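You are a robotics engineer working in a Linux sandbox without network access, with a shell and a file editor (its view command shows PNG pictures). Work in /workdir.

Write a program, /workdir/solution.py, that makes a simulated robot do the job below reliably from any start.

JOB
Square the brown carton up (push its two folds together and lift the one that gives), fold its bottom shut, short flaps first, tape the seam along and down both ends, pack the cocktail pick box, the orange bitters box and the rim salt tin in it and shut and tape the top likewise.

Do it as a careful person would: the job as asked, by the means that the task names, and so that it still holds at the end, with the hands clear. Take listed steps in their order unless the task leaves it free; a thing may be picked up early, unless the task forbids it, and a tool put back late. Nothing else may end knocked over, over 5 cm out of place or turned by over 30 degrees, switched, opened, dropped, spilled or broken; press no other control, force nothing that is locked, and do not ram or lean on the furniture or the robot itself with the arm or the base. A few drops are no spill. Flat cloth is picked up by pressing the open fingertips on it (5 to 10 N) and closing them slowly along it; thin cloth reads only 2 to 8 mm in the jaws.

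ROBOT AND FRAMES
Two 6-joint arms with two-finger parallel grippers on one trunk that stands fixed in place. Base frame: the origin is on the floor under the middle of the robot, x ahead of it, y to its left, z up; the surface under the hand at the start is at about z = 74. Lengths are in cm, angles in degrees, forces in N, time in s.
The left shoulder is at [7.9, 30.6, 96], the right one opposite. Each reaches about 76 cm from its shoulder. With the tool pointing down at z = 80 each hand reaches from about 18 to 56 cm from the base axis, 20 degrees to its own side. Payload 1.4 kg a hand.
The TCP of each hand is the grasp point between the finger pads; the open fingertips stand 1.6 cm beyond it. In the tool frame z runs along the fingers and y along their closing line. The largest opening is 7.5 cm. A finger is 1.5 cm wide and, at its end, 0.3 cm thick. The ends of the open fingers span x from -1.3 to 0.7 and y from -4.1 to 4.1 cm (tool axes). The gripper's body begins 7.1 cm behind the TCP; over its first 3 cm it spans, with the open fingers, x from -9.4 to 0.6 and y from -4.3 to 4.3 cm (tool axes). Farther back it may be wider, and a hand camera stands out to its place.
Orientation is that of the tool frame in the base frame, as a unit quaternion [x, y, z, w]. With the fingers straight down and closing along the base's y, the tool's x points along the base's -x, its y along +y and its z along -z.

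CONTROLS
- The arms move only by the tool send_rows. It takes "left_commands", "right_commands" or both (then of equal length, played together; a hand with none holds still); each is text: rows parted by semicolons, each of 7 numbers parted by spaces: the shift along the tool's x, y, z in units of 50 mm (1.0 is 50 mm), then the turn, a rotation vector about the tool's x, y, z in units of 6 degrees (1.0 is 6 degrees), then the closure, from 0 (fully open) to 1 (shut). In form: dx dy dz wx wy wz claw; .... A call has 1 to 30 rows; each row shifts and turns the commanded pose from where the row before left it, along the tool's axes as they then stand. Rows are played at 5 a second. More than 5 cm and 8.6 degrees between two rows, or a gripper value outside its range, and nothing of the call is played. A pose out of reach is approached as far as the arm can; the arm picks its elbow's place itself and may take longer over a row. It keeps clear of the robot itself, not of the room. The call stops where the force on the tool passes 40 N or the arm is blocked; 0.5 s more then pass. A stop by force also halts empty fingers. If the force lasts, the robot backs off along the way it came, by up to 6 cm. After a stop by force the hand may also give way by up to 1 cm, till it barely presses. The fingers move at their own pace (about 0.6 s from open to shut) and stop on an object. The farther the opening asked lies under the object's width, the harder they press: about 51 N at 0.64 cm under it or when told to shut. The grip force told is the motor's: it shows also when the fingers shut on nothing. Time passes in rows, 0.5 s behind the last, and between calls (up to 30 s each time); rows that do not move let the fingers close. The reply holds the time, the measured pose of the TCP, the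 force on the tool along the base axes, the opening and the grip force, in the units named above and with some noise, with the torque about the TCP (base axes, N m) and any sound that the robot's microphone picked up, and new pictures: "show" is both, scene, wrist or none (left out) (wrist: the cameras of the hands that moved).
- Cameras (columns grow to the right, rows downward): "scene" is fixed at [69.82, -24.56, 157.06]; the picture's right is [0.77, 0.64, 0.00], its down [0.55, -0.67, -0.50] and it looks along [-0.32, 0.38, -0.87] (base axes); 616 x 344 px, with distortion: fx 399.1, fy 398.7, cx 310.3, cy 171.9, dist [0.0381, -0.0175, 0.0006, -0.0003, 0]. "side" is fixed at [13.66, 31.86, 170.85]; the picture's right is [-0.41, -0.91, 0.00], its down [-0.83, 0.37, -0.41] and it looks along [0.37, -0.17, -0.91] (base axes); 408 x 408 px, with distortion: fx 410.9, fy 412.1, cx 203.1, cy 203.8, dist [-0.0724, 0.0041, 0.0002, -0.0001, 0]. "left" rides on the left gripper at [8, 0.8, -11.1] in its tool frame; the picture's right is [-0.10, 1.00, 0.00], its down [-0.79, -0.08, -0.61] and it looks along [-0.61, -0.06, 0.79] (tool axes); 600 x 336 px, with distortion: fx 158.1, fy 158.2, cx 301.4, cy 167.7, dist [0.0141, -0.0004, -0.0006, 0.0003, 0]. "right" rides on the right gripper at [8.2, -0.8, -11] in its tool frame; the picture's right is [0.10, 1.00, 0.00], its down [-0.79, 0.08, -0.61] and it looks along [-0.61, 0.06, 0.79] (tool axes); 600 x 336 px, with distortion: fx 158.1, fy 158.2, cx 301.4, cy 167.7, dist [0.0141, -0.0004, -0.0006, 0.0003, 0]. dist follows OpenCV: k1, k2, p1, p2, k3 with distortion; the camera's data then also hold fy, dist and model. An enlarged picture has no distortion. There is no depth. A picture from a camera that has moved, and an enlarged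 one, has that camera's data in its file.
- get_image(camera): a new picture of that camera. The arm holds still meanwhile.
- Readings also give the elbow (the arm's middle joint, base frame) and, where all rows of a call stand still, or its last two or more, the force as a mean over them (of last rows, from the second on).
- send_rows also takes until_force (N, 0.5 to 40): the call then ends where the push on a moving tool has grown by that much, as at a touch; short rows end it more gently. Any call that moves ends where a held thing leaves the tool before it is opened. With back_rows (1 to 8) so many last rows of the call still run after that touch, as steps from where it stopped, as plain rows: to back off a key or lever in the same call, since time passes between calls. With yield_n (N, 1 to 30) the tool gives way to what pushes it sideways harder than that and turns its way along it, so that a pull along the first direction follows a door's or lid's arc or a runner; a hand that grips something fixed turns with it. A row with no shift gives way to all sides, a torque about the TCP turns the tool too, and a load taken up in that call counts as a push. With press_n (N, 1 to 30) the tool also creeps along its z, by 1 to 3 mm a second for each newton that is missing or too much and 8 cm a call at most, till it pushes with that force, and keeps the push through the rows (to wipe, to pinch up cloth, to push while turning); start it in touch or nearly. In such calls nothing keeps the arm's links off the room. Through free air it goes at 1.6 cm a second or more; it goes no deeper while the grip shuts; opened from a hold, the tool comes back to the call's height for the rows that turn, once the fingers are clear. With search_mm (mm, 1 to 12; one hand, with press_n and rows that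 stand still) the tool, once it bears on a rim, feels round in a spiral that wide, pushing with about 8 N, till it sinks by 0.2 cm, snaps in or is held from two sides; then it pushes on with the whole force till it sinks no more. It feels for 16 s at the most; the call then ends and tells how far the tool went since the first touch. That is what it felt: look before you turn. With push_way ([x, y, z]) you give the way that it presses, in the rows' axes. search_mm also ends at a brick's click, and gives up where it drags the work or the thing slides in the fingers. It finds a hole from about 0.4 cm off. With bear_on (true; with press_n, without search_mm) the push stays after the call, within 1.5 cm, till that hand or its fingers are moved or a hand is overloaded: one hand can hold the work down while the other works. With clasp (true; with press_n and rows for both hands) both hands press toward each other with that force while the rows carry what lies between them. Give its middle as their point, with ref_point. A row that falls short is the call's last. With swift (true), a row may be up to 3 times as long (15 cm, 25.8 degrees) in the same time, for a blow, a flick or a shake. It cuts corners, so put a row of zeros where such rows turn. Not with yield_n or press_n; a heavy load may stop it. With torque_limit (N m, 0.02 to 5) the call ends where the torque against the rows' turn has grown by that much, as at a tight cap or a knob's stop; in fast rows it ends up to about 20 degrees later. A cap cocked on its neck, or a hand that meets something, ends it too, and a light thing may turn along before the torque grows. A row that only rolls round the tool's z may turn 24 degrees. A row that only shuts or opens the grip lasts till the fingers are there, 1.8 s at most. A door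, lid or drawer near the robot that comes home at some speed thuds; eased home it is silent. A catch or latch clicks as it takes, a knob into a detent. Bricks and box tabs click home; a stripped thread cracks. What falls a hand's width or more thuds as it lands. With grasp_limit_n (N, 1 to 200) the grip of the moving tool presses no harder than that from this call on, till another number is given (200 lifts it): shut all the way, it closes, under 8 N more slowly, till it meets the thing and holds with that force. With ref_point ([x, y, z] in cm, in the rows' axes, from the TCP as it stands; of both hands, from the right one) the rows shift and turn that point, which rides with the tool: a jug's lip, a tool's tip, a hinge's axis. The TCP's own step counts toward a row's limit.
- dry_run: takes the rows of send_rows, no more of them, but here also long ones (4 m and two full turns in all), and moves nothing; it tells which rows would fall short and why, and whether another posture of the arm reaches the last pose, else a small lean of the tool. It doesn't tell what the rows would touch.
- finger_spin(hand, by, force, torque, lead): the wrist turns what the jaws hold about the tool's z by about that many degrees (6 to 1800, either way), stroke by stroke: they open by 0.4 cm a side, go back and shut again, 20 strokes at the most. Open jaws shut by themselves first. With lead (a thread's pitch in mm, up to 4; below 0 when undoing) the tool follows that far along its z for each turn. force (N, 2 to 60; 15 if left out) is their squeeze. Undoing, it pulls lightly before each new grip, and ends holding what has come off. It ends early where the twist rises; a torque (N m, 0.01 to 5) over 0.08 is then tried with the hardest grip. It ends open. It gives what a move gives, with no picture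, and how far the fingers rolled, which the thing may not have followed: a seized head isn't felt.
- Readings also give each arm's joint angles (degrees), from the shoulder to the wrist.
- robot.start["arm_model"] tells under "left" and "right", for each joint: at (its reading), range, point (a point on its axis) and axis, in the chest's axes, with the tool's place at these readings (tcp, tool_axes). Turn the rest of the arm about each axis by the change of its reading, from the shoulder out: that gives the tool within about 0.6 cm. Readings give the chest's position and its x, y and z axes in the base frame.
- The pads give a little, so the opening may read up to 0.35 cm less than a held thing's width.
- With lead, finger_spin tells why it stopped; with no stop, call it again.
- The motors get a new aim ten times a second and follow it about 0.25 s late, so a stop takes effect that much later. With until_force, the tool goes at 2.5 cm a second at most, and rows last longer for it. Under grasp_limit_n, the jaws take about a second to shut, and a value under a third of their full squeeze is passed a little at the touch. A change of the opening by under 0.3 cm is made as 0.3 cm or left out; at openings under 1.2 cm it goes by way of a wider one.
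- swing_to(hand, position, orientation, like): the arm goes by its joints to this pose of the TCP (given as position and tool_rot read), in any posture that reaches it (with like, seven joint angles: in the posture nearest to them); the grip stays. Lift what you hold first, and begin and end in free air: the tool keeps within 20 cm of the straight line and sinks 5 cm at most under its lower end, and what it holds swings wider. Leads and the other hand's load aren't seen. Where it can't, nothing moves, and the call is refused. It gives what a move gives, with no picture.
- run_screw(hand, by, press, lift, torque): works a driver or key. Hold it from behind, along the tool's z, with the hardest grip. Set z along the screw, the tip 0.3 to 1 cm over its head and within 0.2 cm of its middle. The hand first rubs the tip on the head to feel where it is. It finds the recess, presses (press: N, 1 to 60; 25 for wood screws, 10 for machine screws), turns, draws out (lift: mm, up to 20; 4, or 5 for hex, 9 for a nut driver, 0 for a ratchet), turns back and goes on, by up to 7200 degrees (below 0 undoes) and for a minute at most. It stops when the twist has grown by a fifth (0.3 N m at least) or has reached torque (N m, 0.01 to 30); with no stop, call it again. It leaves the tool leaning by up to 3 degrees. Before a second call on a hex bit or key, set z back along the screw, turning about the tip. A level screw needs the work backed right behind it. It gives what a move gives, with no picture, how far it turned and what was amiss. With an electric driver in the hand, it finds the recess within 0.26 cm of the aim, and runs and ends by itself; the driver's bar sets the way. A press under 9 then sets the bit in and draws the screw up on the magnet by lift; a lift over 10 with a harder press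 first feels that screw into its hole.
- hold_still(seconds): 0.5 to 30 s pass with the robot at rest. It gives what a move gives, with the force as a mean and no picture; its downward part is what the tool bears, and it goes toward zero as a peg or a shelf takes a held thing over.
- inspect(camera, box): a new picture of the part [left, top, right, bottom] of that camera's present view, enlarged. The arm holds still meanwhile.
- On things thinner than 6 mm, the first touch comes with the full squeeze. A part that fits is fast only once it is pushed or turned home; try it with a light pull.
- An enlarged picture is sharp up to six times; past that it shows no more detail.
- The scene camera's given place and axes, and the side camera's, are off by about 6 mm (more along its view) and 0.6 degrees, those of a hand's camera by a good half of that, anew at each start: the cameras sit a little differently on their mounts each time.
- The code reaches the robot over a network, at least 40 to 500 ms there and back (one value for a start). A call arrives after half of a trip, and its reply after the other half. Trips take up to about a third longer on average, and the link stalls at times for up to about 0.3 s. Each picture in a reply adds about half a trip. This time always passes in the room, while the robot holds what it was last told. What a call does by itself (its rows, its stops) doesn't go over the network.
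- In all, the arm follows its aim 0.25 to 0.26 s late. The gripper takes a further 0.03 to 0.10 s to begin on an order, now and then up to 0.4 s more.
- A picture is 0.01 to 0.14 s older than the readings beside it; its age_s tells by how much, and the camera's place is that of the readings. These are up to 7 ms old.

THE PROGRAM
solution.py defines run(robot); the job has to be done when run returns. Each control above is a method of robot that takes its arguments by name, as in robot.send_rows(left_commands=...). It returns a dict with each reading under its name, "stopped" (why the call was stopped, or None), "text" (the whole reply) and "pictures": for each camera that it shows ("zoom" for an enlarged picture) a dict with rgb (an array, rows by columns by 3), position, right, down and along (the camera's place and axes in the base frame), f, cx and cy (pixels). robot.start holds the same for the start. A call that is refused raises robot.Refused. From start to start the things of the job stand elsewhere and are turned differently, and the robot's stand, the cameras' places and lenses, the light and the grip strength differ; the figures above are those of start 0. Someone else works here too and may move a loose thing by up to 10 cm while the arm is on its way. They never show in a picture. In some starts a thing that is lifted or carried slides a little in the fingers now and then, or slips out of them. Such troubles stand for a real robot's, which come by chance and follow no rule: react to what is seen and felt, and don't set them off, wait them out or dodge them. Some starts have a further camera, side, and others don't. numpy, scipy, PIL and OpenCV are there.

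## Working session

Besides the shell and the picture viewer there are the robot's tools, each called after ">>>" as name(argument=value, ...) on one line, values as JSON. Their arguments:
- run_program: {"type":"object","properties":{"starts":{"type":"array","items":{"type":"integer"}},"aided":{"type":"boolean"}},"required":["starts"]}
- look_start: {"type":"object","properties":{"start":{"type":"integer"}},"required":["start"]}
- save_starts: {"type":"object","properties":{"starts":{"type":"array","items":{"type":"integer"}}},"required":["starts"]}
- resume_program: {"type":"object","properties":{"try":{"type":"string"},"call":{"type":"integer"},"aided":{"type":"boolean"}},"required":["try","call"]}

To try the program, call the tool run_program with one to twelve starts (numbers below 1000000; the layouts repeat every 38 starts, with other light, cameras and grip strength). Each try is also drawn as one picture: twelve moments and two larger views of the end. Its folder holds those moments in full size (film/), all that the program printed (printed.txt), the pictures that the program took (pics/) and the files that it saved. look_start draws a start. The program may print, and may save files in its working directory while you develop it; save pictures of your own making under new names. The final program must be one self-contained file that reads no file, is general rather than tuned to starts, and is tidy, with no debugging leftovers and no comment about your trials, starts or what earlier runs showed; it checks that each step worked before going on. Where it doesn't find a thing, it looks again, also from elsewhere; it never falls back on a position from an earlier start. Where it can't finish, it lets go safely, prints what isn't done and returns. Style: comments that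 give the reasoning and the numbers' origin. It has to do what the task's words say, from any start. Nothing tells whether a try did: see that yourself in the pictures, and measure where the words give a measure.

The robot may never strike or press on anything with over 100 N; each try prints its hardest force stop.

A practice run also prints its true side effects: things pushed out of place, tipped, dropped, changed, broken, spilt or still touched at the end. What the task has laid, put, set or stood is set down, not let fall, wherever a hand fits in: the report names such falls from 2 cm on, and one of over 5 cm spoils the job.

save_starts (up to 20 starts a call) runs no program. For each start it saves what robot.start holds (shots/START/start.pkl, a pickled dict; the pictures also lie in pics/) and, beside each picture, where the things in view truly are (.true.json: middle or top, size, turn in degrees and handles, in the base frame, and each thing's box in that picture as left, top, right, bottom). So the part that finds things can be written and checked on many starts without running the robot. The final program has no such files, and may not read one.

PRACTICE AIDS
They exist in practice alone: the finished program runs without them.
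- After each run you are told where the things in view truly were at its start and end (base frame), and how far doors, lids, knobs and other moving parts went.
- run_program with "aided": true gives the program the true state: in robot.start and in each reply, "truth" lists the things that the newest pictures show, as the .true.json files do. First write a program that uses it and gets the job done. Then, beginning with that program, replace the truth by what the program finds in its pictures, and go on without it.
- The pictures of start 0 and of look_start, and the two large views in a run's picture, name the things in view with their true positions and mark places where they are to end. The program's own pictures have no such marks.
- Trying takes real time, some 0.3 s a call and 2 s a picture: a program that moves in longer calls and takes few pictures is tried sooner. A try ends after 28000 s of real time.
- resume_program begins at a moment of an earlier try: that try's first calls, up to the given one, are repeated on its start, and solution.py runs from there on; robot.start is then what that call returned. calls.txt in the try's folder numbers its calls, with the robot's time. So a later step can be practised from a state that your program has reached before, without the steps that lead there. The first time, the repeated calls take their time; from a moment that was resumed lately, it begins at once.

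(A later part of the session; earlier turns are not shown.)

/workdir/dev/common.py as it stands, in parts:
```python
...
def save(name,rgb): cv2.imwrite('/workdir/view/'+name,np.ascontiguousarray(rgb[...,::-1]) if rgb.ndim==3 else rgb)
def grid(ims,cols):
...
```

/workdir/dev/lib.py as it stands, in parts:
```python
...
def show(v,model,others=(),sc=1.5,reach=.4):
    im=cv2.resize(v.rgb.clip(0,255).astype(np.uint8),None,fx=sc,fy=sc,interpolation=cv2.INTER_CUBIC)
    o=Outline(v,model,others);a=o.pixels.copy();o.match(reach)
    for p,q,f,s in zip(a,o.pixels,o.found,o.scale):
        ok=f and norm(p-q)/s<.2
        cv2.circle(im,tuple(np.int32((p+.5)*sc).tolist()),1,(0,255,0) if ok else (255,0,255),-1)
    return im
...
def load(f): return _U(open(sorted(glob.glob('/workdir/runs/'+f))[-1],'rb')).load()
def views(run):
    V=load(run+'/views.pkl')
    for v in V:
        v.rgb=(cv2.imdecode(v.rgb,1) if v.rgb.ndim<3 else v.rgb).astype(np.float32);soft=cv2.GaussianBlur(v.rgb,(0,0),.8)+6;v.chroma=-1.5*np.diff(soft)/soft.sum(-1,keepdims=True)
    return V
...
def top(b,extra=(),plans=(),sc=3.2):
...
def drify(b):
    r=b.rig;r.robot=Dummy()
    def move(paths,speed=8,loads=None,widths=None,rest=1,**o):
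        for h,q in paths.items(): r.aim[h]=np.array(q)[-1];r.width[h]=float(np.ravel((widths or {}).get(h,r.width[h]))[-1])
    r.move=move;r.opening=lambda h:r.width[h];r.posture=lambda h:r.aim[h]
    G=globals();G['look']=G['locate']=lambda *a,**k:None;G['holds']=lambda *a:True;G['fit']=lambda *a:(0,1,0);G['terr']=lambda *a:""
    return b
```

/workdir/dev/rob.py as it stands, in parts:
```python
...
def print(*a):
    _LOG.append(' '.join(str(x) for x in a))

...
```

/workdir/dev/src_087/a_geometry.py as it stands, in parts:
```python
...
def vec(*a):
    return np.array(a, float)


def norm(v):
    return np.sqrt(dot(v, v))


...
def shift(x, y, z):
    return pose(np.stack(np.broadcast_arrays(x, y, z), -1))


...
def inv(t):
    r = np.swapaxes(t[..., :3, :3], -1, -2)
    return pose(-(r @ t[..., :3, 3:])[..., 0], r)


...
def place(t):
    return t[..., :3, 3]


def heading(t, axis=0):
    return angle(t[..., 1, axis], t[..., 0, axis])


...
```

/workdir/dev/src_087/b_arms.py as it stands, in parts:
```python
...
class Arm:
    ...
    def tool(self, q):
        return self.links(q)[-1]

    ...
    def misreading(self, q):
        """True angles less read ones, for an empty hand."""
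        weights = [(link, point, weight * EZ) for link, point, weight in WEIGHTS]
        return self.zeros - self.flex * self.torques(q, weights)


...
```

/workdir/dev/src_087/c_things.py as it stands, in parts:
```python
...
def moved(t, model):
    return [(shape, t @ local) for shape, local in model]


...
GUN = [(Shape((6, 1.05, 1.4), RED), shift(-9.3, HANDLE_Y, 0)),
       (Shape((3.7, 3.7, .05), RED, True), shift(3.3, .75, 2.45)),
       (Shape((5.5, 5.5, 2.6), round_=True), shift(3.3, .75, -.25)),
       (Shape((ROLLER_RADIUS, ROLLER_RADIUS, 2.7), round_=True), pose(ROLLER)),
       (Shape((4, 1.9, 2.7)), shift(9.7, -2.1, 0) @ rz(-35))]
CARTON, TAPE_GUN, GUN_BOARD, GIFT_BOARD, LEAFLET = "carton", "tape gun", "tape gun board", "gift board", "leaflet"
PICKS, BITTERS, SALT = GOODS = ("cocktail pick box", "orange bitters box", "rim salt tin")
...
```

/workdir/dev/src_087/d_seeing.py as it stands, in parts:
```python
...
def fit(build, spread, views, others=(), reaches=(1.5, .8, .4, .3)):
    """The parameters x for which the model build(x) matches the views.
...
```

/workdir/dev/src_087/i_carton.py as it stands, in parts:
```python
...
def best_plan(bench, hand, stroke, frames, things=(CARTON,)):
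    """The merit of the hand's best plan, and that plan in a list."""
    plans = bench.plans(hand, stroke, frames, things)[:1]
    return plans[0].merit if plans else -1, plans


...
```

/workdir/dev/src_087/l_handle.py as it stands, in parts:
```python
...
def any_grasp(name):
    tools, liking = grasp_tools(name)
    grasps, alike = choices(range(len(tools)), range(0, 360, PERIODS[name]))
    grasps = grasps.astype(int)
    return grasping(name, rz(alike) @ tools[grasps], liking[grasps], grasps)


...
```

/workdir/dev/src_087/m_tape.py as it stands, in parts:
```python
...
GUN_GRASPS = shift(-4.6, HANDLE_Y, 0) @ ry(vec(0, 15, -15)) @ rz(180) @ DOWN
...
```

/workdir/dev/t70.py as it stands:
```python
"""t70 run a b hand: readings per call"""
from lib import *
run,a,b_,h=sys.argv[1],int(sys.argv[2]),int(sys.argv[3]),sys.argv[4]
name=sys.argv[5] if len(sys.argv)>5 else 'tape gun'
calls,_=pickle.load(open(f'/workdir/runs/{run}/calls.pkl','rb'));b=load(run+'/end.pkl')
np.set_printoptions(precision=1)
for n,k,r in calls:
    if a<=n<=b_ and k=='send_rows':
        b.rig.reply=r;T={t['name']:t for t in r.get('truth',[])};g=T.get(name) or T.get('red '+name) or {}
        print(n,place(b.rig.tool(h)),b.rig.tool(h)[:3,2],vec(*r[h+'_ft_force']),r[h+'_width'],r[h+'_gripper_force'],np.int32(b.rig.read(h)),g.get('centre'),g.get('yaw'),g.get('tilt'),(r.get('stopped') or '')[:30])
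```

```bash
cd /workdir/dev && cat ../src/d_seeing.py; grep -h -A22 "^def feel_gun" src_059/*.py src_old/*.py | head -30
```

```text
# ---------------------------------------------------------------- seeing

class View:
    """A picture, the camera's pose as told and as found (eye), and how the robot stood."""

    def __init__(self, camera, picture, stance):
        self.camera, self.stance = camera, stance
        self.rgb = np.array(picture["rgb"], np.float32)
        # Where the red is burnt out, it is restored as for brown: as far over green as that is over blue.
        red, green, blue = self.rgb.transpose(2, 0, 1)
        red += np.clip((red - 240) / 10, 0, 1) * np.maximum(2 * green - blue - red, 0)
        soft = cv2.GaussianBlur(self.rgb, (0, 0), .8) + 6
        self.chroma = -1.5 * np.diff(soft) / soft.sum(-1, keepdims=True)
        axes = np.column_stack([picture[k] for k in ("right", "down", "along")])
        self.eye = self.told = pose(picture["position"], Rotation.from_matrix(axes).as_matrix())
        self.focus = vec(picture["f"], picture.get("fy", picture["f"]))
        self.centre = vec(picture["cx"], picture["cy"]) - .5  # counted from the first pixel's middle
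        self.lens = picture.get("dist", [0] * 5)
        self.balls = self.radii = None

    def settle(self, arms, seats):
        """Place the camera and the robot's balls by a calibration."""
        if self.camera in HANDS:
            self.eye = hand_eye(arms[self.camera], self.stance[self.camera][0], self.told)
        else:
            self.eye = self.told @ nudge(seats[self.camera])
        balls = np.concatenate([Body(arms[hand], width).balls(read + arms[hand].misreading(read))
                                for hand, (read, width) in self.stance.items()])
        radii = np.tile(RADII, 2)
        away = norm(balls - place(self.eye)) > radii + 2.5  # the rest is this very camera's housing
        self.balls, self.radii = balls[away], radii[away] + .3
        return self

    def project(self, points, eye=None):
        eye = self.eye if eye is None else eye
        local = (points - place(eye)) @ eye[:3, :3]
        depth = np.maximum(local[..., 2], .25 * norm(local[..., :2]) + 1e-6)  # behind: off the picture
        x, y = local[..., 0] / depth, local[..., 1] / depth
        k1, k2, p1, p2, k3 = self.lens
        r = np.minimum(x * x + y * y, 1.3 * dot(self.centre, self.centre) / self.focus[0] ** 2)
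        scale = 1 + r * (k1 + r * (k2 + r * k3)) + 2 * (p1 * y + p2 * x)
        return self.centre + self.focus * np.stack([x * scale + p2 * r, y * scale + p1 * r], -1)

    def read(self, image, pixels):
        """The image at a table of pixels."""
        return cv2.remap(image, pixels.astype(np.float32), None, cv2.INTER_LINEAR, borderMode=cv2.BORDER_REPLICATE)

    def shows(self, points, others=()):
        """Which of the points are in the picture, and behind neither the robot nor the others."""
        pixels, eye = self.project(points), place(self.eye)
        seen = ((pixels > 3) & (pixels < vec(*self.rgb.shape[1::-1]) - 4)).all(-1)
        rays, balls = points[seen] - eye, self.balls - eye
        along = (unit(rays) @ balls.T).astype(np.float32)
        hidden = ((along > np.sqrt(dot(balls, balls) - self.radii ** 2)) & (along < norm(rays)[:, None])).any(1)
        seen[seen] = ~hidden & (first_hit(eye, rays, TRUNK + list(others)) > 1)
        return seen


def hand_eye(arm, read, told):
    """Where a hand's camera truly is when the motors read so and it is told to be there."""
    return arm.tool(read + arm.misreading(read)) @ inv(Arm(arm.hand).tool(read)) @ told @ arm.camera_seat


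def first_hit(eye, rays, model):
    nearest = np.full(len(rays), np.inf)
    for shape, t in model:
        nearest = np.minimum(nearest, shape.hit((eye - place(t)) @ t[:3, :3], rays @ t[:3, :3]))
    return nearest


def likeness(chroma, colour):
    """1 at the colour, falling to 0 at 65 % of its distance from grey."""
    colour = np.asarray(colour)
    return np.clip(2 - norm(chroma - colour) / (.325 * norm(colour)), 0, 1)


class Outline:
    """Points on the edges at which a view should show a model against another colour."""

    def __init__(self, view, model, others=()):
        self.view, eye, rows = view, place(view.eye), []
        for i, (shape, t) in enumerate(model):
            if shape.colour is None:
                continue
            sight = unit((eye - place(t)) @ t[:3, :3] - shape.points)
            rim = dot(sight, shape.face_a) * dot(sight, shape.face_b) < 0
            local, out = shape.points[rim], unit(np.cross(sight, shape.ways)[rim])
            out *= np.sign(dot(out, (shape.face_a + shape.face_b)[rim]))[:, None]
            rows.append(np.column_stack([np.full(len(local), i), local, at(t, local), out @ t[:3, :3].T,
                                         shape.ways[rim] @ t[:3, :3].T, np.tile(shape.colour, (len(local), 1))]))
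        rows = np.concatenate(rows)
        points, out = rows[:, 4:7], rows[:, 7:10]
        solids = list(model) + list(others)
        keep = view.shows(points + .05 * out, solids)
        for colour in {shape.colour for shape, _ in model} - {None}:
            alike = [(shape, t) for shape, t in solids if shape.colour == colour]
            mine = keep & (rows[:, 13:] == colour).all(1)
            for step in (.2, .8):
                keep[mine] &= np.isinf(first_hit(eye, (points + step * out)[mine] - eye, alike))
        part, self.local, self.points, self.out, ways, self.colour = np.split(rows[keep], (1, 4, 7, 10, 13), 1)
        self.part = part[:, 0].astype(int)
        self.pixels = view.project(self.points)
        along = unit(view.project(self.points + .05 * ways) - self.pixels)
        self.normal = along[:, ::-1] * (1, -1)
        scale = dot(view.project(self.points + .05 * self.out) - self.pixels, self.normal) / .05
        self.normal *= np.sign(scale)[:, None]
        self.scale = np.abs(scale)  # pixels per cm
        self.found = np.zeros(len(self.part), bool)

    def match(self, reach):
        """Move each pixel, by up to reach cm along its normal, to where the model's colour ends."""
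        if not len(self.part):
            return self
        view, index = self.view, np.arange(len(self.part))
        blur = np.maximum(1.2, .1 * self.scale)[:, None] * self.normal
        steps = np.linspace(-1, 1, 41) * np.maximum(reach * self.scale, 1.5)[:, None]
        line = self.pixels[:, None] + steps[..., None] * self.normal[:, None]
        inside, outside = [norm(view.read(view.chroma, line + s * blur[:, None]) - self.colour[:, None])
                           / norm(self.colour)[:, None] for s in (-1.4, 1.4)]
        contrast = np.minimum(outside, 1) - np.maximum(inside, .15)
        best = (contrast * (1 - .35 * np.abs(np.linspace(-1, 1, 41)))).argmax(1)
        self.found = contrast[index, best] > .2
        # Chromaticity leans toward the brighter side, so the exact place is that of the raw colours' step.
        fine = np.linspace(-2.2, 2.2, 23)
        pixels = line[index, best]
        for _ in range(2):
            profile = view.read(view.rgb, pixels[:, None] + fine[:, None] * blur[:, None])
            tint = dot(np.diff(profile), self.colour[:, None])
            rise = np.maximum(np.diff(tint, axis=1), 0) ** 2 + 1e-9
            pixels = pixels + blur * (rise @ (fine[1:] - .1) / rise.sum(1))[:, None]
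        self.pixels = pixels
        return self

    def misses(self, model, eye=None):
        """How far, in cm, the model's edges lie from the pixels that were found."""
        t = np.array([t for _, t in model])[self.part]
        points = (t[:, :3, :3] @ self.local[..., None])[..., 0] + place(t)
        return (dot(self.view.project(points, eye) - self.pixels, self.normal) / self.scale)[self.found]


def solve(misses, x, spread, scale, noise=.15):
    """One robust Gauss-Newton step. x is expected near 0, within spread; misses beyond scale fade out."""
    e = misses(x)
    slopes = np.array([(misses(x + d) - e) / .01 for d in .01 * np.eye(len(x))]).T
    prior, step = np.diag((noise / np.asarray(spread, float)) ** 2), 0 * x
    for widen in (3, 2, 1.4, 1, 1, 1):
        weight = 1 / (1 + ((e + slopes @ step) / (scale * widen)) ** 2) ** 2
        step = -np.linalg.solve(slopes.T @ (slopes * weight[:, None]) + prior, slopes.T @ (weight * e) + prior @ x)
    return x + step


def fit(build, spread, views, others=(), reaches=(1.5, .8, .4, .3)):
    """The parameters x for which the model build(x) matches the views.

    Also returns the share and the number of the outline's points that agree to 2 mm.
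    """
    x = np.zeros(len(spread))
    for reach in reaches:
        outlines = [Outline(view, build(x), others).match(reach) for view in views]

        def misses(x):
            model = build(x)
            return np.concatenate([outline.misses(model) for outline in outlines])

        x = solve(misses, x, spread, reach / 2)
    agreed = int((np.abs(misses(x)) < .2).sum())
    return x, agreed / max(1, sum(len(outline.part) for outline in outlines)), agreed


def ground(middle, radius, height):
    """A square table of points, 1 cm apart, at one height."""
    steps = np.arange(-radius, radius + 1.)
    return np.stack(np.broadcast_arrays(middle[0] + steps[:, None], middle[1] + steps, height), -1)


def chart(views, points, colour, others=()):
    """How much of the colour the views show at the points, on average; a little where none sees."""
    total, count = .1, .3
    for view in views:
        seen = view.shows(points, others)
        total, count = total + seen * likeness(view.read(view.chroma, view.project(points)), colour), count + seen
    return total / count


def guesses(model, views, middle, radius, turns, others=(), count=4):
    """Poses around the middle at which level slices through a model have its colours, and the rim has not."""
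    size = int(max(norm(at(t, shape.points)[:, :2]).max() for shape, t in model if shape.colour)) + 4
    slices = {(shape.colour, round(at(t, shape.points)[:, 2].max())): at(t, shape.points)[:, 2].max()
              for shape, t in model if shape.colour}
    scores = 0
    for (colour, _), height in slices.items():
        found = chart(views, ground(middle, radius + size, middle[2] + height), colour, others)
        alike = [part for part in model if part[0].colour == colour]
        layer = []
        for turn in turns:
            distance = gaps(ground((0, 0), size, height), moved(rz(turn), alike))
            inside, rim = distance < .5, (distance > 1.2) & (distance < 3.2)
            stencil = inside / inside.sum() - rim / rim.sum()
            layer.append(cv2.filter2D(found, -1, stencil * np.sqrt(inside.sum()))[size:-size, size:-size])
        scores = scores + np.array(layer)
    poses = []
    for _ in range(count):
        k, i, j = np.unravel_index(scores.argmax(), scores.shape)
        poses.append(pose(middle + vec(i - radius, j - radius, 0)) @ rz(turns[k]))
        scores[np.abs(wrap(np.array(turns) - turns[k])) < 25, max(i - 3, 0):i + 4, max(j - 3, 0):j + 4] = -np.inf
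    return poses


def slid(t, x):
    """The pose t, shifted by x[:2] and turned by x[2] on the table."""
    return pose(place(t) + (x[0], x[1], 0), rz(x[2])[:3, :3] @ t[:3, :3])


def find(model, views, middle, radius, turns, others=()):
    """The best pose for a thing that lies somewhere around the middle, and the share of its outline that agrees."""
    results = []
    for guess in guesses(model, views, middle, radius, turns, others):
        x, share, count = fit(lambda x: moved(slid(guess, x), model), (2, 2, 10), views, others)
        results.append((count / (count / max(share, .01) + 15), slid(guess, x)))
        if results[-1][0] > .7:
            break
    return max(results, key=first)[::-1]
```

```bash
cd /workdir/dev && cat > t72.py <<'E'
"""the gun's seat in the hand, by the hand camera"""
from lib import *
np.set_printoptions(precision=2)
ims=[]
for run in sorted(sum((glob.glob('/workdir/runs/'+r+'*') for r in sys.argv[1:]),[])):
    V=load(run[14:]+'/views.pkl');b=load(run[14:]+'/end.pkl');out=[]
    for v in V:
        if v.camera!='right' or not 1.9<v.stance['right'][1]<2.4: continue
        v.rgb=cv2.imdecode(v.rgb,1).astype(np.float32);soft=cv2.GaussianBlur(v.rgb,(0,0),.8)+6;v.chroma=-1.5*np.diff(soft)/soft.sum(-1,keepdims=True)
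        arm=b.rig.arms['right'];read=v.stance['right'][0];tool=arm.tool(read+arm.misreading(read))
        R=[]
        for g in GUN_GRASPS:
            x,share,count=fit(lambda x:moved(tool@shift(x[0],0,x[1])@inv(g),GUN),(1,1),[v],reaches=(1.5,1.5,.8,.4,.3));R.append((count,share,x))
        k=max(range(3),key=lambda i:R[i][0]);out.append(f'{v.call}: g{k} {R[k][0]} {R[k][1]:.2f} {R[k][2]}')
        if '160' in run: ims.append(show(v,moved(tool@inv(GUN_GRASPS[0]),GUN),sc=1))
    print(run[14:],*out)
if ims: save(grid(ims,2))
E
python3 t72.py 087 086 2>&1 | cut -c1-260
```

```text
086_start116 307: g1 17 0.65 [-0.14 -0.11] 622: g0 19 0.76 [ 0.22 -0.31]
086_start117 311: g2 20 0.62 [-0.58 -1.27] 348: g0 20 0.77 [-0.04 -0.26] 688: g0 20 0.77 [ 0.06 -0.29]
086_start126 373: g1 18 0.58 [0.04 0.12] 408: g1 20 0.69 [ 0.11 -0.11]
086_start130 351: g2 20 0.59 [-0.51 -1.16] 707: g1 17 0.65 [-0.35 -0.22]
086_start133 326: g0 22 0.76 [ 0.15 -0.17] 668: g2 23 0.72 [-0.07 -2.34]
086_start136 318: g0 23 0.77 [ 0.35 -0.29] 678: g0 20 0.69 [ 0.43 -0.21]
086_start138 282: g0 23 0.82 [ 0.18 -0.17] 677: g0 22 0.79 [ 0.25 -0.33]
086_start139
086_start142 354: g1 18 0.78 [ 0.35 -1.02]
086_start143 275: g0 19 0.73 [ 0.08 -0.33] 323: g0 21 0.75 [ 0.23 -0.27] 647: g2 18 0.58 [-0.1  -2.43]
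086_start144 301: g1 21 0.75 [-0.86  0.81] 643: g0 19 0.70 [ 0.27 -0.3 ]
086_start151 285: g1 22 0.76 [-0.5   0.44] 608: g1 22 0.81 [-0.12  0.18]
087_start126
087_start139 290: g0 17 0.65 [ 0.53 -0.69] 626: g2 18 0.56 [0.16 0.12]
087_start142 374: g2 19 0.56 [-0.52 -0.92] 804: g0 21 0.68 [ 0.33 -0.19]
087_start152 274: g1 18 0.69 [ 0.02 -0.37] 580: g1 18 0.69 [ 0.04 -0.34]
087_start153 287: g2 21 0.64 [-0.16 -2.06] 604: g2 21 0.64 [-0.26 -2.07]
087_start156 287: g0 18 0.72 [ 0.1  -0.22] 628: g2 16 0.53 [-0.51 -1.04]
087_start157 361: g0 20 0.69 [ 0.43 -0.42] 662: g2 19 0.56 [ 0.25 -2.16]
087_start158 345: g0 19 0.68 [-0.08  1.06]
087_start159 340: g1 18 0.75 [ 0.48 -0.7 ] 642: g0 20 0.74 [ 0.4  -0.15]
087_start160 346: g0 20 0.77 [ 0.34 -0.51] 656: g2 20 0.61 [-0.42 -0.79] 709: g0 7 0.26 [-0.82  1.34]
087_start162 326: g0 21 0.78 [ 0.18 -0.32]
087_start163 292: g2 19 0.58 [-0.6  -0.74] 592: g1 18 0.64 [0.44 1.16]
Traceback (most recent call last):
  File "/workdir/dev/t72.py", line 17, in <module>
    if ims: save(grid(ims,2))
            ~~~~^^^^^^^^^^^^^
TypeError: save() missing 1 required positional argument: 'rgb'
```

View /workdir/view/p.png

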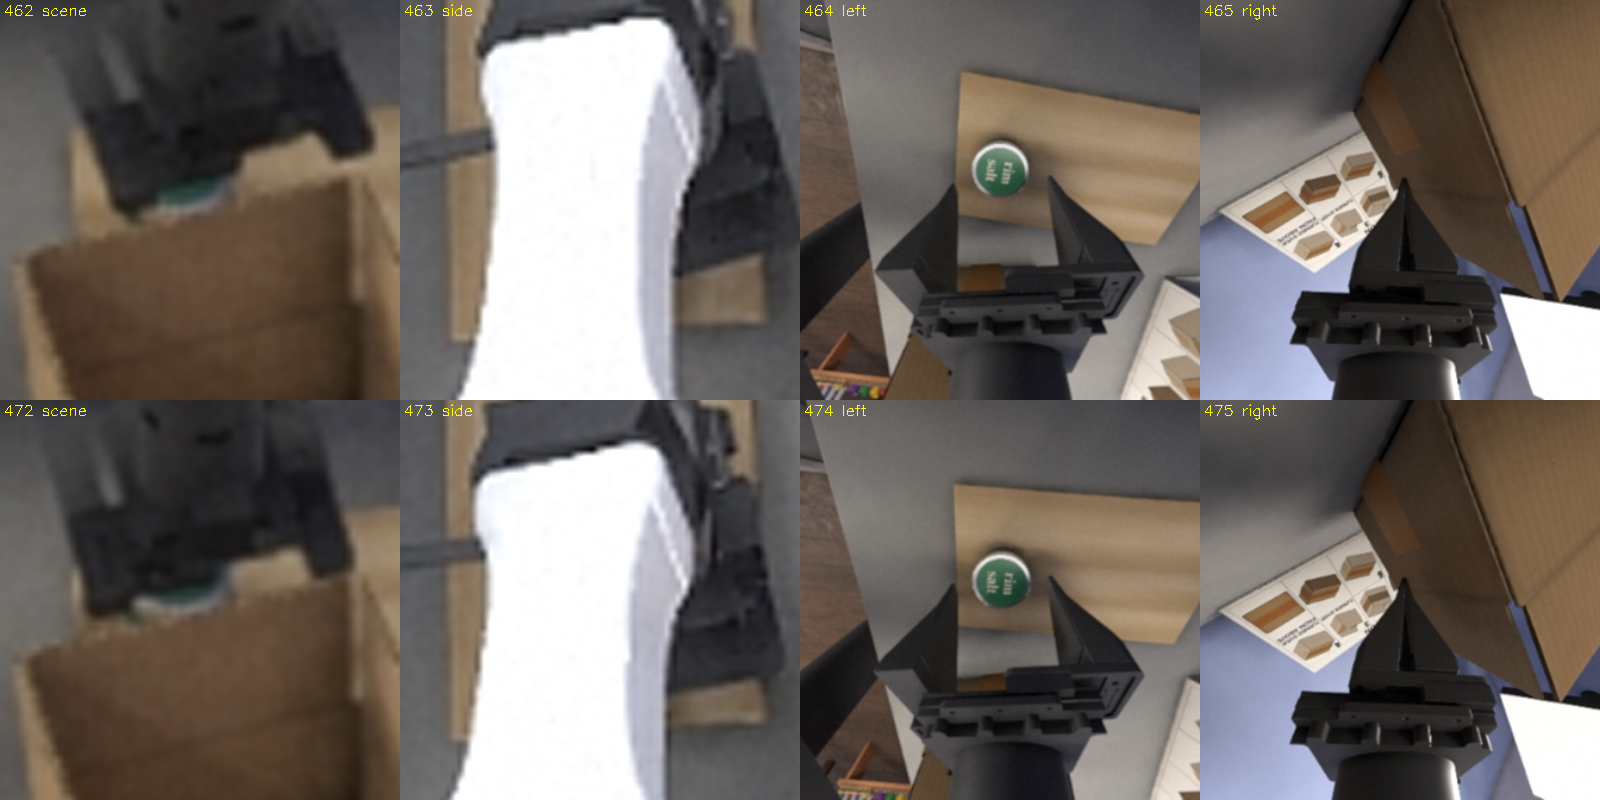

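```bash
cd /workdir/dev && grep -n "def save" -A3 common.py; grep -n "def grid" -A6 common.py; sed -i 's/k=max(range(3),key=lambda i:R\[i\]\[0\])/k=0/; s/for g in GUN_GRASPS:/for g in GUN_GRASPS[:1]:/; s/save(grid(ims,2))/save("p",grid(ims,2))/; s/if .160. in run/if "160" in run or "158" in run/' t72.py && python3 t72.py 087 086 2>&1 | cut -c1-260
```

```text
8:def save(name,rgb): cv2.imwrite('/workdir/view/'+name,np.ascontiguousarray(rgb[...,::-1]) if rgb.ndim==3 else rgb)
9-def grid(ims,cols):
10-    if not len(ims): raise SystemExit("no pics")
11-    h=max(i.shape[0] for i in ims);w=max(i.shape[1] for i in ims)
9:def grid(ims,cols):
10-    if not len(ims): raise SystemExit("no pics")
11-    h=max(i.shape[0] for i in ims);w=max(i.shape[1] for i in ims)
12-    rows=(len(ims)+cols-1)//cols
13-    G=np.zeros((rows*h,cols*w,3),np.uint8)
14-    for k,i in enumerate(ims):
15-        if i.ndim==2:i=np.dstack([i]*3)
086_start116 307: g0 16 0.62 [ 0.21 -0.29] 622: g0 19 0.76 [ 0.22 -0.31]
086_start117 311: g0 19 0.73 [ 0.02 -0.3 ] 348: g0 20 0.77 [-0.04 -0.26] 688: g0 20 0.77 [ 0.06 -0.29]
086_start126 373: g0 11 0.50 [-0.77 -0.69] 408: g0 11 0.50 [-0.87 -0.65]
086_start130 351: g0 17 0.61 [ 0.12 -0.23] 707: g0 6 0.29 [-1.61 -0.66]
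086_start133 326: g0 22 0.76 [ 0.15 -0.17] 668: g0 21 0.78 [ 0.02 -0.35]
086_start136 318: g0 23 0.77 [ 0.35 -0.29] 678: g0 20 0.69 [ 0.43 -0.21]
086_start138 282: g0 23 0.82 [ 0.18 -0.17] 677: g0 22 0.79 [ 0.25 -0.33]
086_start139
086_start142 354: g0 14 0.64 [ 0.35 -0.74]
086_start143 275: g0 19 0.73 [ 0.08 -0.33] 323: g0 21 0.75 [ 0.23 -0.27] 647: g0 17 0.65 [-0.02 -0.47]
086_start144 301: g0 18 0.67 [ 0.13 -0.27] 643: g0 19 0.70 [ 0.27 -0.3 ]
086_start151 285: g0 19 0.68 [ 0.21 -0.13] 608: g0 18 0.67 [0.27 0.04]
087_start126
087_start139 290: g0 17 0.65 [ 0.53 -0.69] 626: g0 16 0.64 [ 0.61 -0.73]
087_start142 374: g0 17 0.65 [ 0.25 -0.45] 804: g0 21 0.68 [ 0.33 -0.19]
087_start152 274: g0 17 0.61 [ 0.18 -0.32] 580: g0 15 0.54 [ 0.16 -0.26]
087_start153 287: g0 20 0.74 [ 0.04 -0.23] 604: g0 17 0.65 [-0.05 -0.28]
087_start156 287: g0 18 0.72 [ 0.1  -0.22] 628: g0 15 0.65 [ 0.21 -0.39]
087_start157 361: g0 20 0.69 [ 0.43 -0.42] 662: g0 18 0.64 [ 0.37 -0.2 ]
087_start158 345: g0 19 0.68 [-0.08  1.06]
087_start159 340: g0 17 0.63 [ 0.56 -0.18] 642: g0 20 0.74 [ 0.4  -0.15]
087_start160 346: g0 20 0.77 [ 0.34 -0.51] 656: g0 18 0.67 [ 0.38 -0.44] 709: g0 7 0.26 [-0.82  1.34]
087_start162 326: g0 21 0.78 [ 0.18 -0.32]
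087_start163 292: g0 16 0.55 [ 0.26 -0.34] 592: g0 16 0.64 [ 0.16 -0.71]
Traceback (most recent call last):
  File "/workdir/dev/t72.py", line 17, in <module>
    if ims: save("p",grid(ims,2))
            ~~~~^^^^^^^^^^^^^^^^^
  File "/workdir/dev/common.py", line 8, in save
    def save(name,rgb): cv2.imwrite('/workdir/view/'+name,np.ascontiguousarray(rgb[...,::-1]) if rgb.ndim==3 else rgb)
                        ~~~~~~~~~~~^^^^^^^^^^^^^^^^^^^^^^^^^^^^^^^^^^^^^^^^^^^^^^^^^^^^^^^^^^^^^^^^^^^^^^^^^^^^^^^^^^^
cv2.error: OpenCV(4.12.0) /io/opencv/modules/imgcodecs/src/loadsave.cpp:1051: error: (-2:Unspecified error) could not find a writer for the specified extension in function 'imwrite_'
```

```bash
cd /workdir/dev && sed -i 's/save("p",/save("p.png",/' t72.py && python3 t72.py 087_start158 087_start160 | cut -c1-200;  python3 t70.py 087_start158 335 341 right
```

```text
087_start158 345: g0 19 0.68 [-0.08  1.06]
087_start160 346: g0 20 0.77 [ 0.34 -0.51] 656: g0 18 0.67 [ 0.38 -0.44] 709: g0 7 0.26 [-0.82  1.34]
335 [ 27.9 -50.4  78.2] [-0. -0. -1.] [0.4 0.4 1.4] 2.17 51.2 [-50  18 131  25  -1 106] [32.3, -46.9, 77.8] 22.0 0 
336 [ 28.  -50.3  83.2] [ 0. -0. -1.] [-0.7  0.6 -5.2] 2.17 50.8 [-50  11 127  38  -1 107] [32.3, -46.9, 82.7] 22.0 0 
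337 [ 28.  -50.3  83.2] [ 0. -0. -1.] [ 0.5 -0.1 -5.1] 2.17 50.5 [-50  11 127  38  -1 107] [32.3, -46.9, 82.7] 22.0 0 
338 [ 28.  -50.3  83.2] [ 0. -0. -1.] [ 0.   0.4 -4.2] 2.17 50.5 [-50  11 127  38  -1 107] [32.3, -46.9, 82.7] 22.0 0 
339 [ 57.9 -23.8 105.8] [ 0.8  0.6 -0.1] [ 0.2 -0.3 -4.2] 2.17 50.6 [ -6  15 110 -34  41  19] [58.8, -23.4, 100.8] 137.0 85 
340 [ 57.8 -16.3 104.6] [ 0.6  0.8 -0. ] [-3.   0.5 -5. ] 2.17 50.7 [  1  21 108 -42  50   7] [59.6, -16.4, 99.7] 151.0 89 
341 [ 57.8 -16.3 104.6] [ 0.6  0.8 -0. ] [-3.8  0.1 -4. ] 2.17 51.0 [  1  21 108 -42  50   7] [59.6, -16.4, 99.7] 151.0 89 
```

View /workdir/view/p.png

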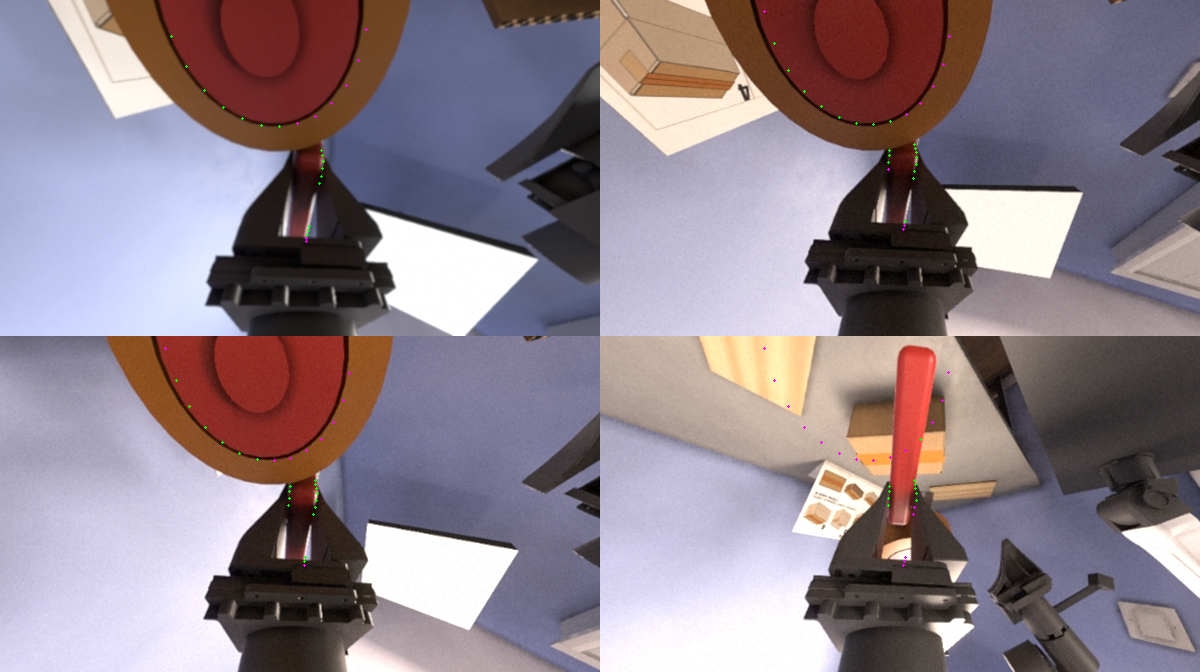

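```bash
cd /workdir/dev && sed -i 's/moved(tool@shift(x\[0\],0,x\[1\])@inv(g),GUN),(1,1),\[v\],reaches=(1.5,1.5,.8,.4,.3))/moved(tool@inv(g)@pose(x+OFF),GUN[1:2]),(2,2,2),[v]);x=x+OFF/; s/^ims=\[\]/ims=[];OFF=vec(0,0,float(os.environ.get("Z",0)))/' t72.py && python3 t72.py 087 086 | cut -c1-200; Z=2.2 python3 t72.py 087_start15 | cut -c1-200
```

```text
086_start116 307: g0 15 1.00 [-0.04  0.38 -0.3 ] 622: g0 15 1.00 [-0.05  0.4  -0.32]
086_start117 311: g0 16 1.00 [-0.21  0.22 -0.09] 348: g0 16 1.00 [-0.26  0.23 -0.13] 688: g0 16 1.00 [-0.15  0.22 -0.1 ]
086_start126 373: g0 14 0.93 [-0.19  0.27  1.85] 408: g0 14 0.93 [-0.21  0.26  1.89]
086_start130 351: g0 16 1.00 [-0.12  0.26 -0.26] 707: g0 10 0.67 [-0.25 -0.76  1.38]
086_start133 326: g0 15 1.00 [-0.02  0.2  -0.17] 668: g0 15 1.00 [-0.23  0.3  -0.15]
086_start136 318: g0 15 1.00 [ 0.11  0.3  -0.21] 678: g0 15 1.00 [ 0.17  0.29 -0.34]
086_start138 282: g0 15 1.00 [-0.02  0.23 -0.22] 677: g0 15 1.00 [ 0.01  0.27 -0.16]
086_start139
086_start142 354: g0 15 1.00 [0.13 0.35 0.2 ]
086_start143 275: g0 15 1.00 [-0.16  0.3  -0.13] 323: g0 15 1.00 [-0.04  0.27 -0.24] 647: g0 15 1.00 [-0.28  0.27  0.02]
086_start144 301: g0 15 1.00 [-0.13  0.37 -0.36] 643: g0 15 1.00 [ 0.02  0.36 -0.32]
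086_start151 285: g0 14 1.00 [-0.01  0.29 -0.37] 608: g0 14 1.00 [ 0.02  0.29 -0.65]
087_start126
087_start139 290: g0 13 1.00 [0.34 0.42 0.1 ] 626: g0 12 1.00 [0.44 0.44 0.09]
087_start142 374: g0 15 1.00 [ 0.    0.29 -0.03] 804: g0 15 1.00 [ 0.1   0.27 -0.27]
087_start152 274: g0 15 1.00 [-0.03  0.4  -0.3 ] 580: g0 15 1.00 [-0.07  0.39 -0.38]
087_start153 287: g0 15 1.00 [-0.19  0.26 -0.23] 604: g0 16 1.00 [-0.31  0.27 -0.22]
087_start156 287: g0 17 1.00 [-0.1   0.28 -0.19] 628: g0 16 1.00 [-0.04  0.28 -0.09]
087_start157 361: g0 15 1.00 [ 0.18  0.3  -0.1 ] 662: g0 16 1.00 [ 0.11  0.33 -0.37]
087_start158 345: g0 13 1.00 [ 0.    0.25 -0.41]
087_start159 340: g0 13 1.00 [ 0.3   0.34 -0.56] 642: g0 13 1.00 [ 0.19  0.28 -0.37]
087_start160 346: g0 14 1.00 [ 0.05  0.28 -0.07] 656: g0 14 1.00 [ 0.15  0.3  -0.1 ] 709: g0 3 0.18 [-1.3   0.59  1.44]
087_start162 326: g0 15 1.00 [-0.05  0.3  -0.15]
087_start163 292: g0 15 1.00 [ 0.01  0.33 -0.22] 592: g0 15 1.00 [-0.12  0.35  0.16]
087_start152 274: g0 12 0.86 [ 0.04 -0.24  2.64] 580: g0 12 0.92 [ 0.05 -0.25  2.6 ]
087_start153 287: g0 10 0.67 [-0.4   0.55  1.67] 604: g0 16 1.00 [-0.3   0.26 -0.2 ]
087_start156 287: g0 17 1.00 [-0.09  0.28 -0.18] 628: g0 16 1.00 [-0.03  0.28 -0.08]
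087_start157 361: g0 8 0.44 [-0.92 -0.08  1.11] 662: g0 7 0.37 [-0.86 -0.27  1.05]
087_start158 345: g0 12 0.92 [-0.02 -0.25  2.31]
087_start159 340: g0 7 0.47 [-1.06  0.3   0.37] 642: g0 7 0.64 [0.54 0.58 1.66]
```

```bash
cd /workdir/dev && cat > t73.py <<'E'
from lib import *
ims=[]
for r in ('158','162'):
    for f in ('cp_s5_*.pkl','end.pkl'):
        b=drify(load(f'087_start{r}/{f}'));ims.append(top(b,sc=4.5)[100:450,0:450])
        print(r,f,*[(k[:6],place(b.poses[k]),round(heading(b.poses[k]))) for k in GOODS])
        for h in HANDS[:1]:
            print([ (ex,best_plan(b,h,any_grasp(PICKS),b.poses[PICKS],[PICKS,*ex])[0]) for ex in ([],[CARTON],[BITTERS],[SALT],[GIFT_BOARD],[LEAFLET],list(b.poses))])
    calls,T=pickle.load(open(f'/workdir/runs/087_start{r}/calls.pkl','rb'))
    last=None
    for n,k,rep in calls:
        t={t['name']:t for t in rep.get('truth',[])}.get(PICKS)
        if t and (last is None or norm(vec(*t['centre'])-last)>.15): last=vec(*t['centre']);print('  ',n,k,t['centre'],t['yaw'],t['tilt'],rep.get('left_position'))
save('p.png',grid(ims,4))
E
python3 t73.py
```

```text
158 cp_s5_*.pkl ('cockta', array([30.56, 28.9 , 76.  ]), 42) ('orange', array([24.58, 35.64, 76.9 ]), 42) ('rim sa', array([36.81, 22.06, 76.8 ]), -4)
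[([], np.float64(1.0)), (['carton'], np.float64(1.0)), (['orange bitters box'], np.float64(1.0)), (['rim salt tin'], np.float64(1.0)), (['gift board'], np.float64(1.0)), (['leaflet'], np.float64(1.0)), (['carton', 'leaflet', 'cocktail pick box', 'rim salt tin', 'orange bitters box', 'tape gun board', 'gift board', 'tape gun'], np.float64(1.0))]
158 end.pkl ('cockta', array([31.08, 30.28, 75.1 ]), 44) ('orange', array([24.58, 35.64, 76.9 ]), 42) ('rim sa', array([36.81, 22.06, 76.8 ]), -4)
[([], -1), (['carton'], -1), (['orange bitters box'], -1), (['rim salt tin'], -1), (['gift board'], np.float64(0.9723102453423136)), (['leaflet'], -1), (['carton', 'leaflet', 'rim salt tin', 'orange bitters box', 'tape gun board', 'gift board', 'tape gun', 'cocktail pick box'], np.float64(1.0))]
   1 send_rows [31.0, 28.9, 76.0] 42.0 0 [29.34, 26.73, 104.41]
   434 send_rows [31.6, 29.3, 76.0] 43.0 0 [32.14, 30.03, 81.93]
162 cp_s5_*.pkl ('cockta', array([43.24, 32.11, 76.  ]), 76) ('orange', array([34.51, 34.35, 76.9 ]), 75) ('rim sa', array([52.45, 29.85, 76.8 ]), -1)
[([], np.float64(1.0)), (['carton'], np.float64(1.0)), (['orange bitters box'], np.float64(1.0)), (['rim salt tin'], np.float64(1.0)), (['gift board'], np.float64(1.0)), (['leaflet'], np.float64(1.0)), (['carton', 'leaflet', 'cocktail pick box', 'rim salt tin', 'orange bitters box', 'tape gun board', 'gift board', 'tape gun'], np.float64(1.0))]
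162 end.pkl ('cockta', array([40.6 , 34.01, 76.  ]), 75) ('orange', array([34.51, 34.35, 76.9 ]), 75) ('rim sa', array([52.45, 29.85, 76.8 ]), -1)
[([], -1), (['carton'], -1), (['orange bitters box'], np.float64(1.0)), (['rim salt tin'], -1), (['gift board'], -1), (['leaflet'], -1), (['carton', 'leaflet', 'cocktail pick box', 'rim salt tin', 'orange bitters box', 'tape gun board', 'gift board', 'tape gun'], np.float64(1.0))]
   1 send_rows [44.0, 32.0, 76.0] 76.0 0 [29.39, 26.77, 104.42]
   420 send_rows [41.5, 33.9, 76.0] 76.0 0 [44.67, 34.25, 82.25]
```

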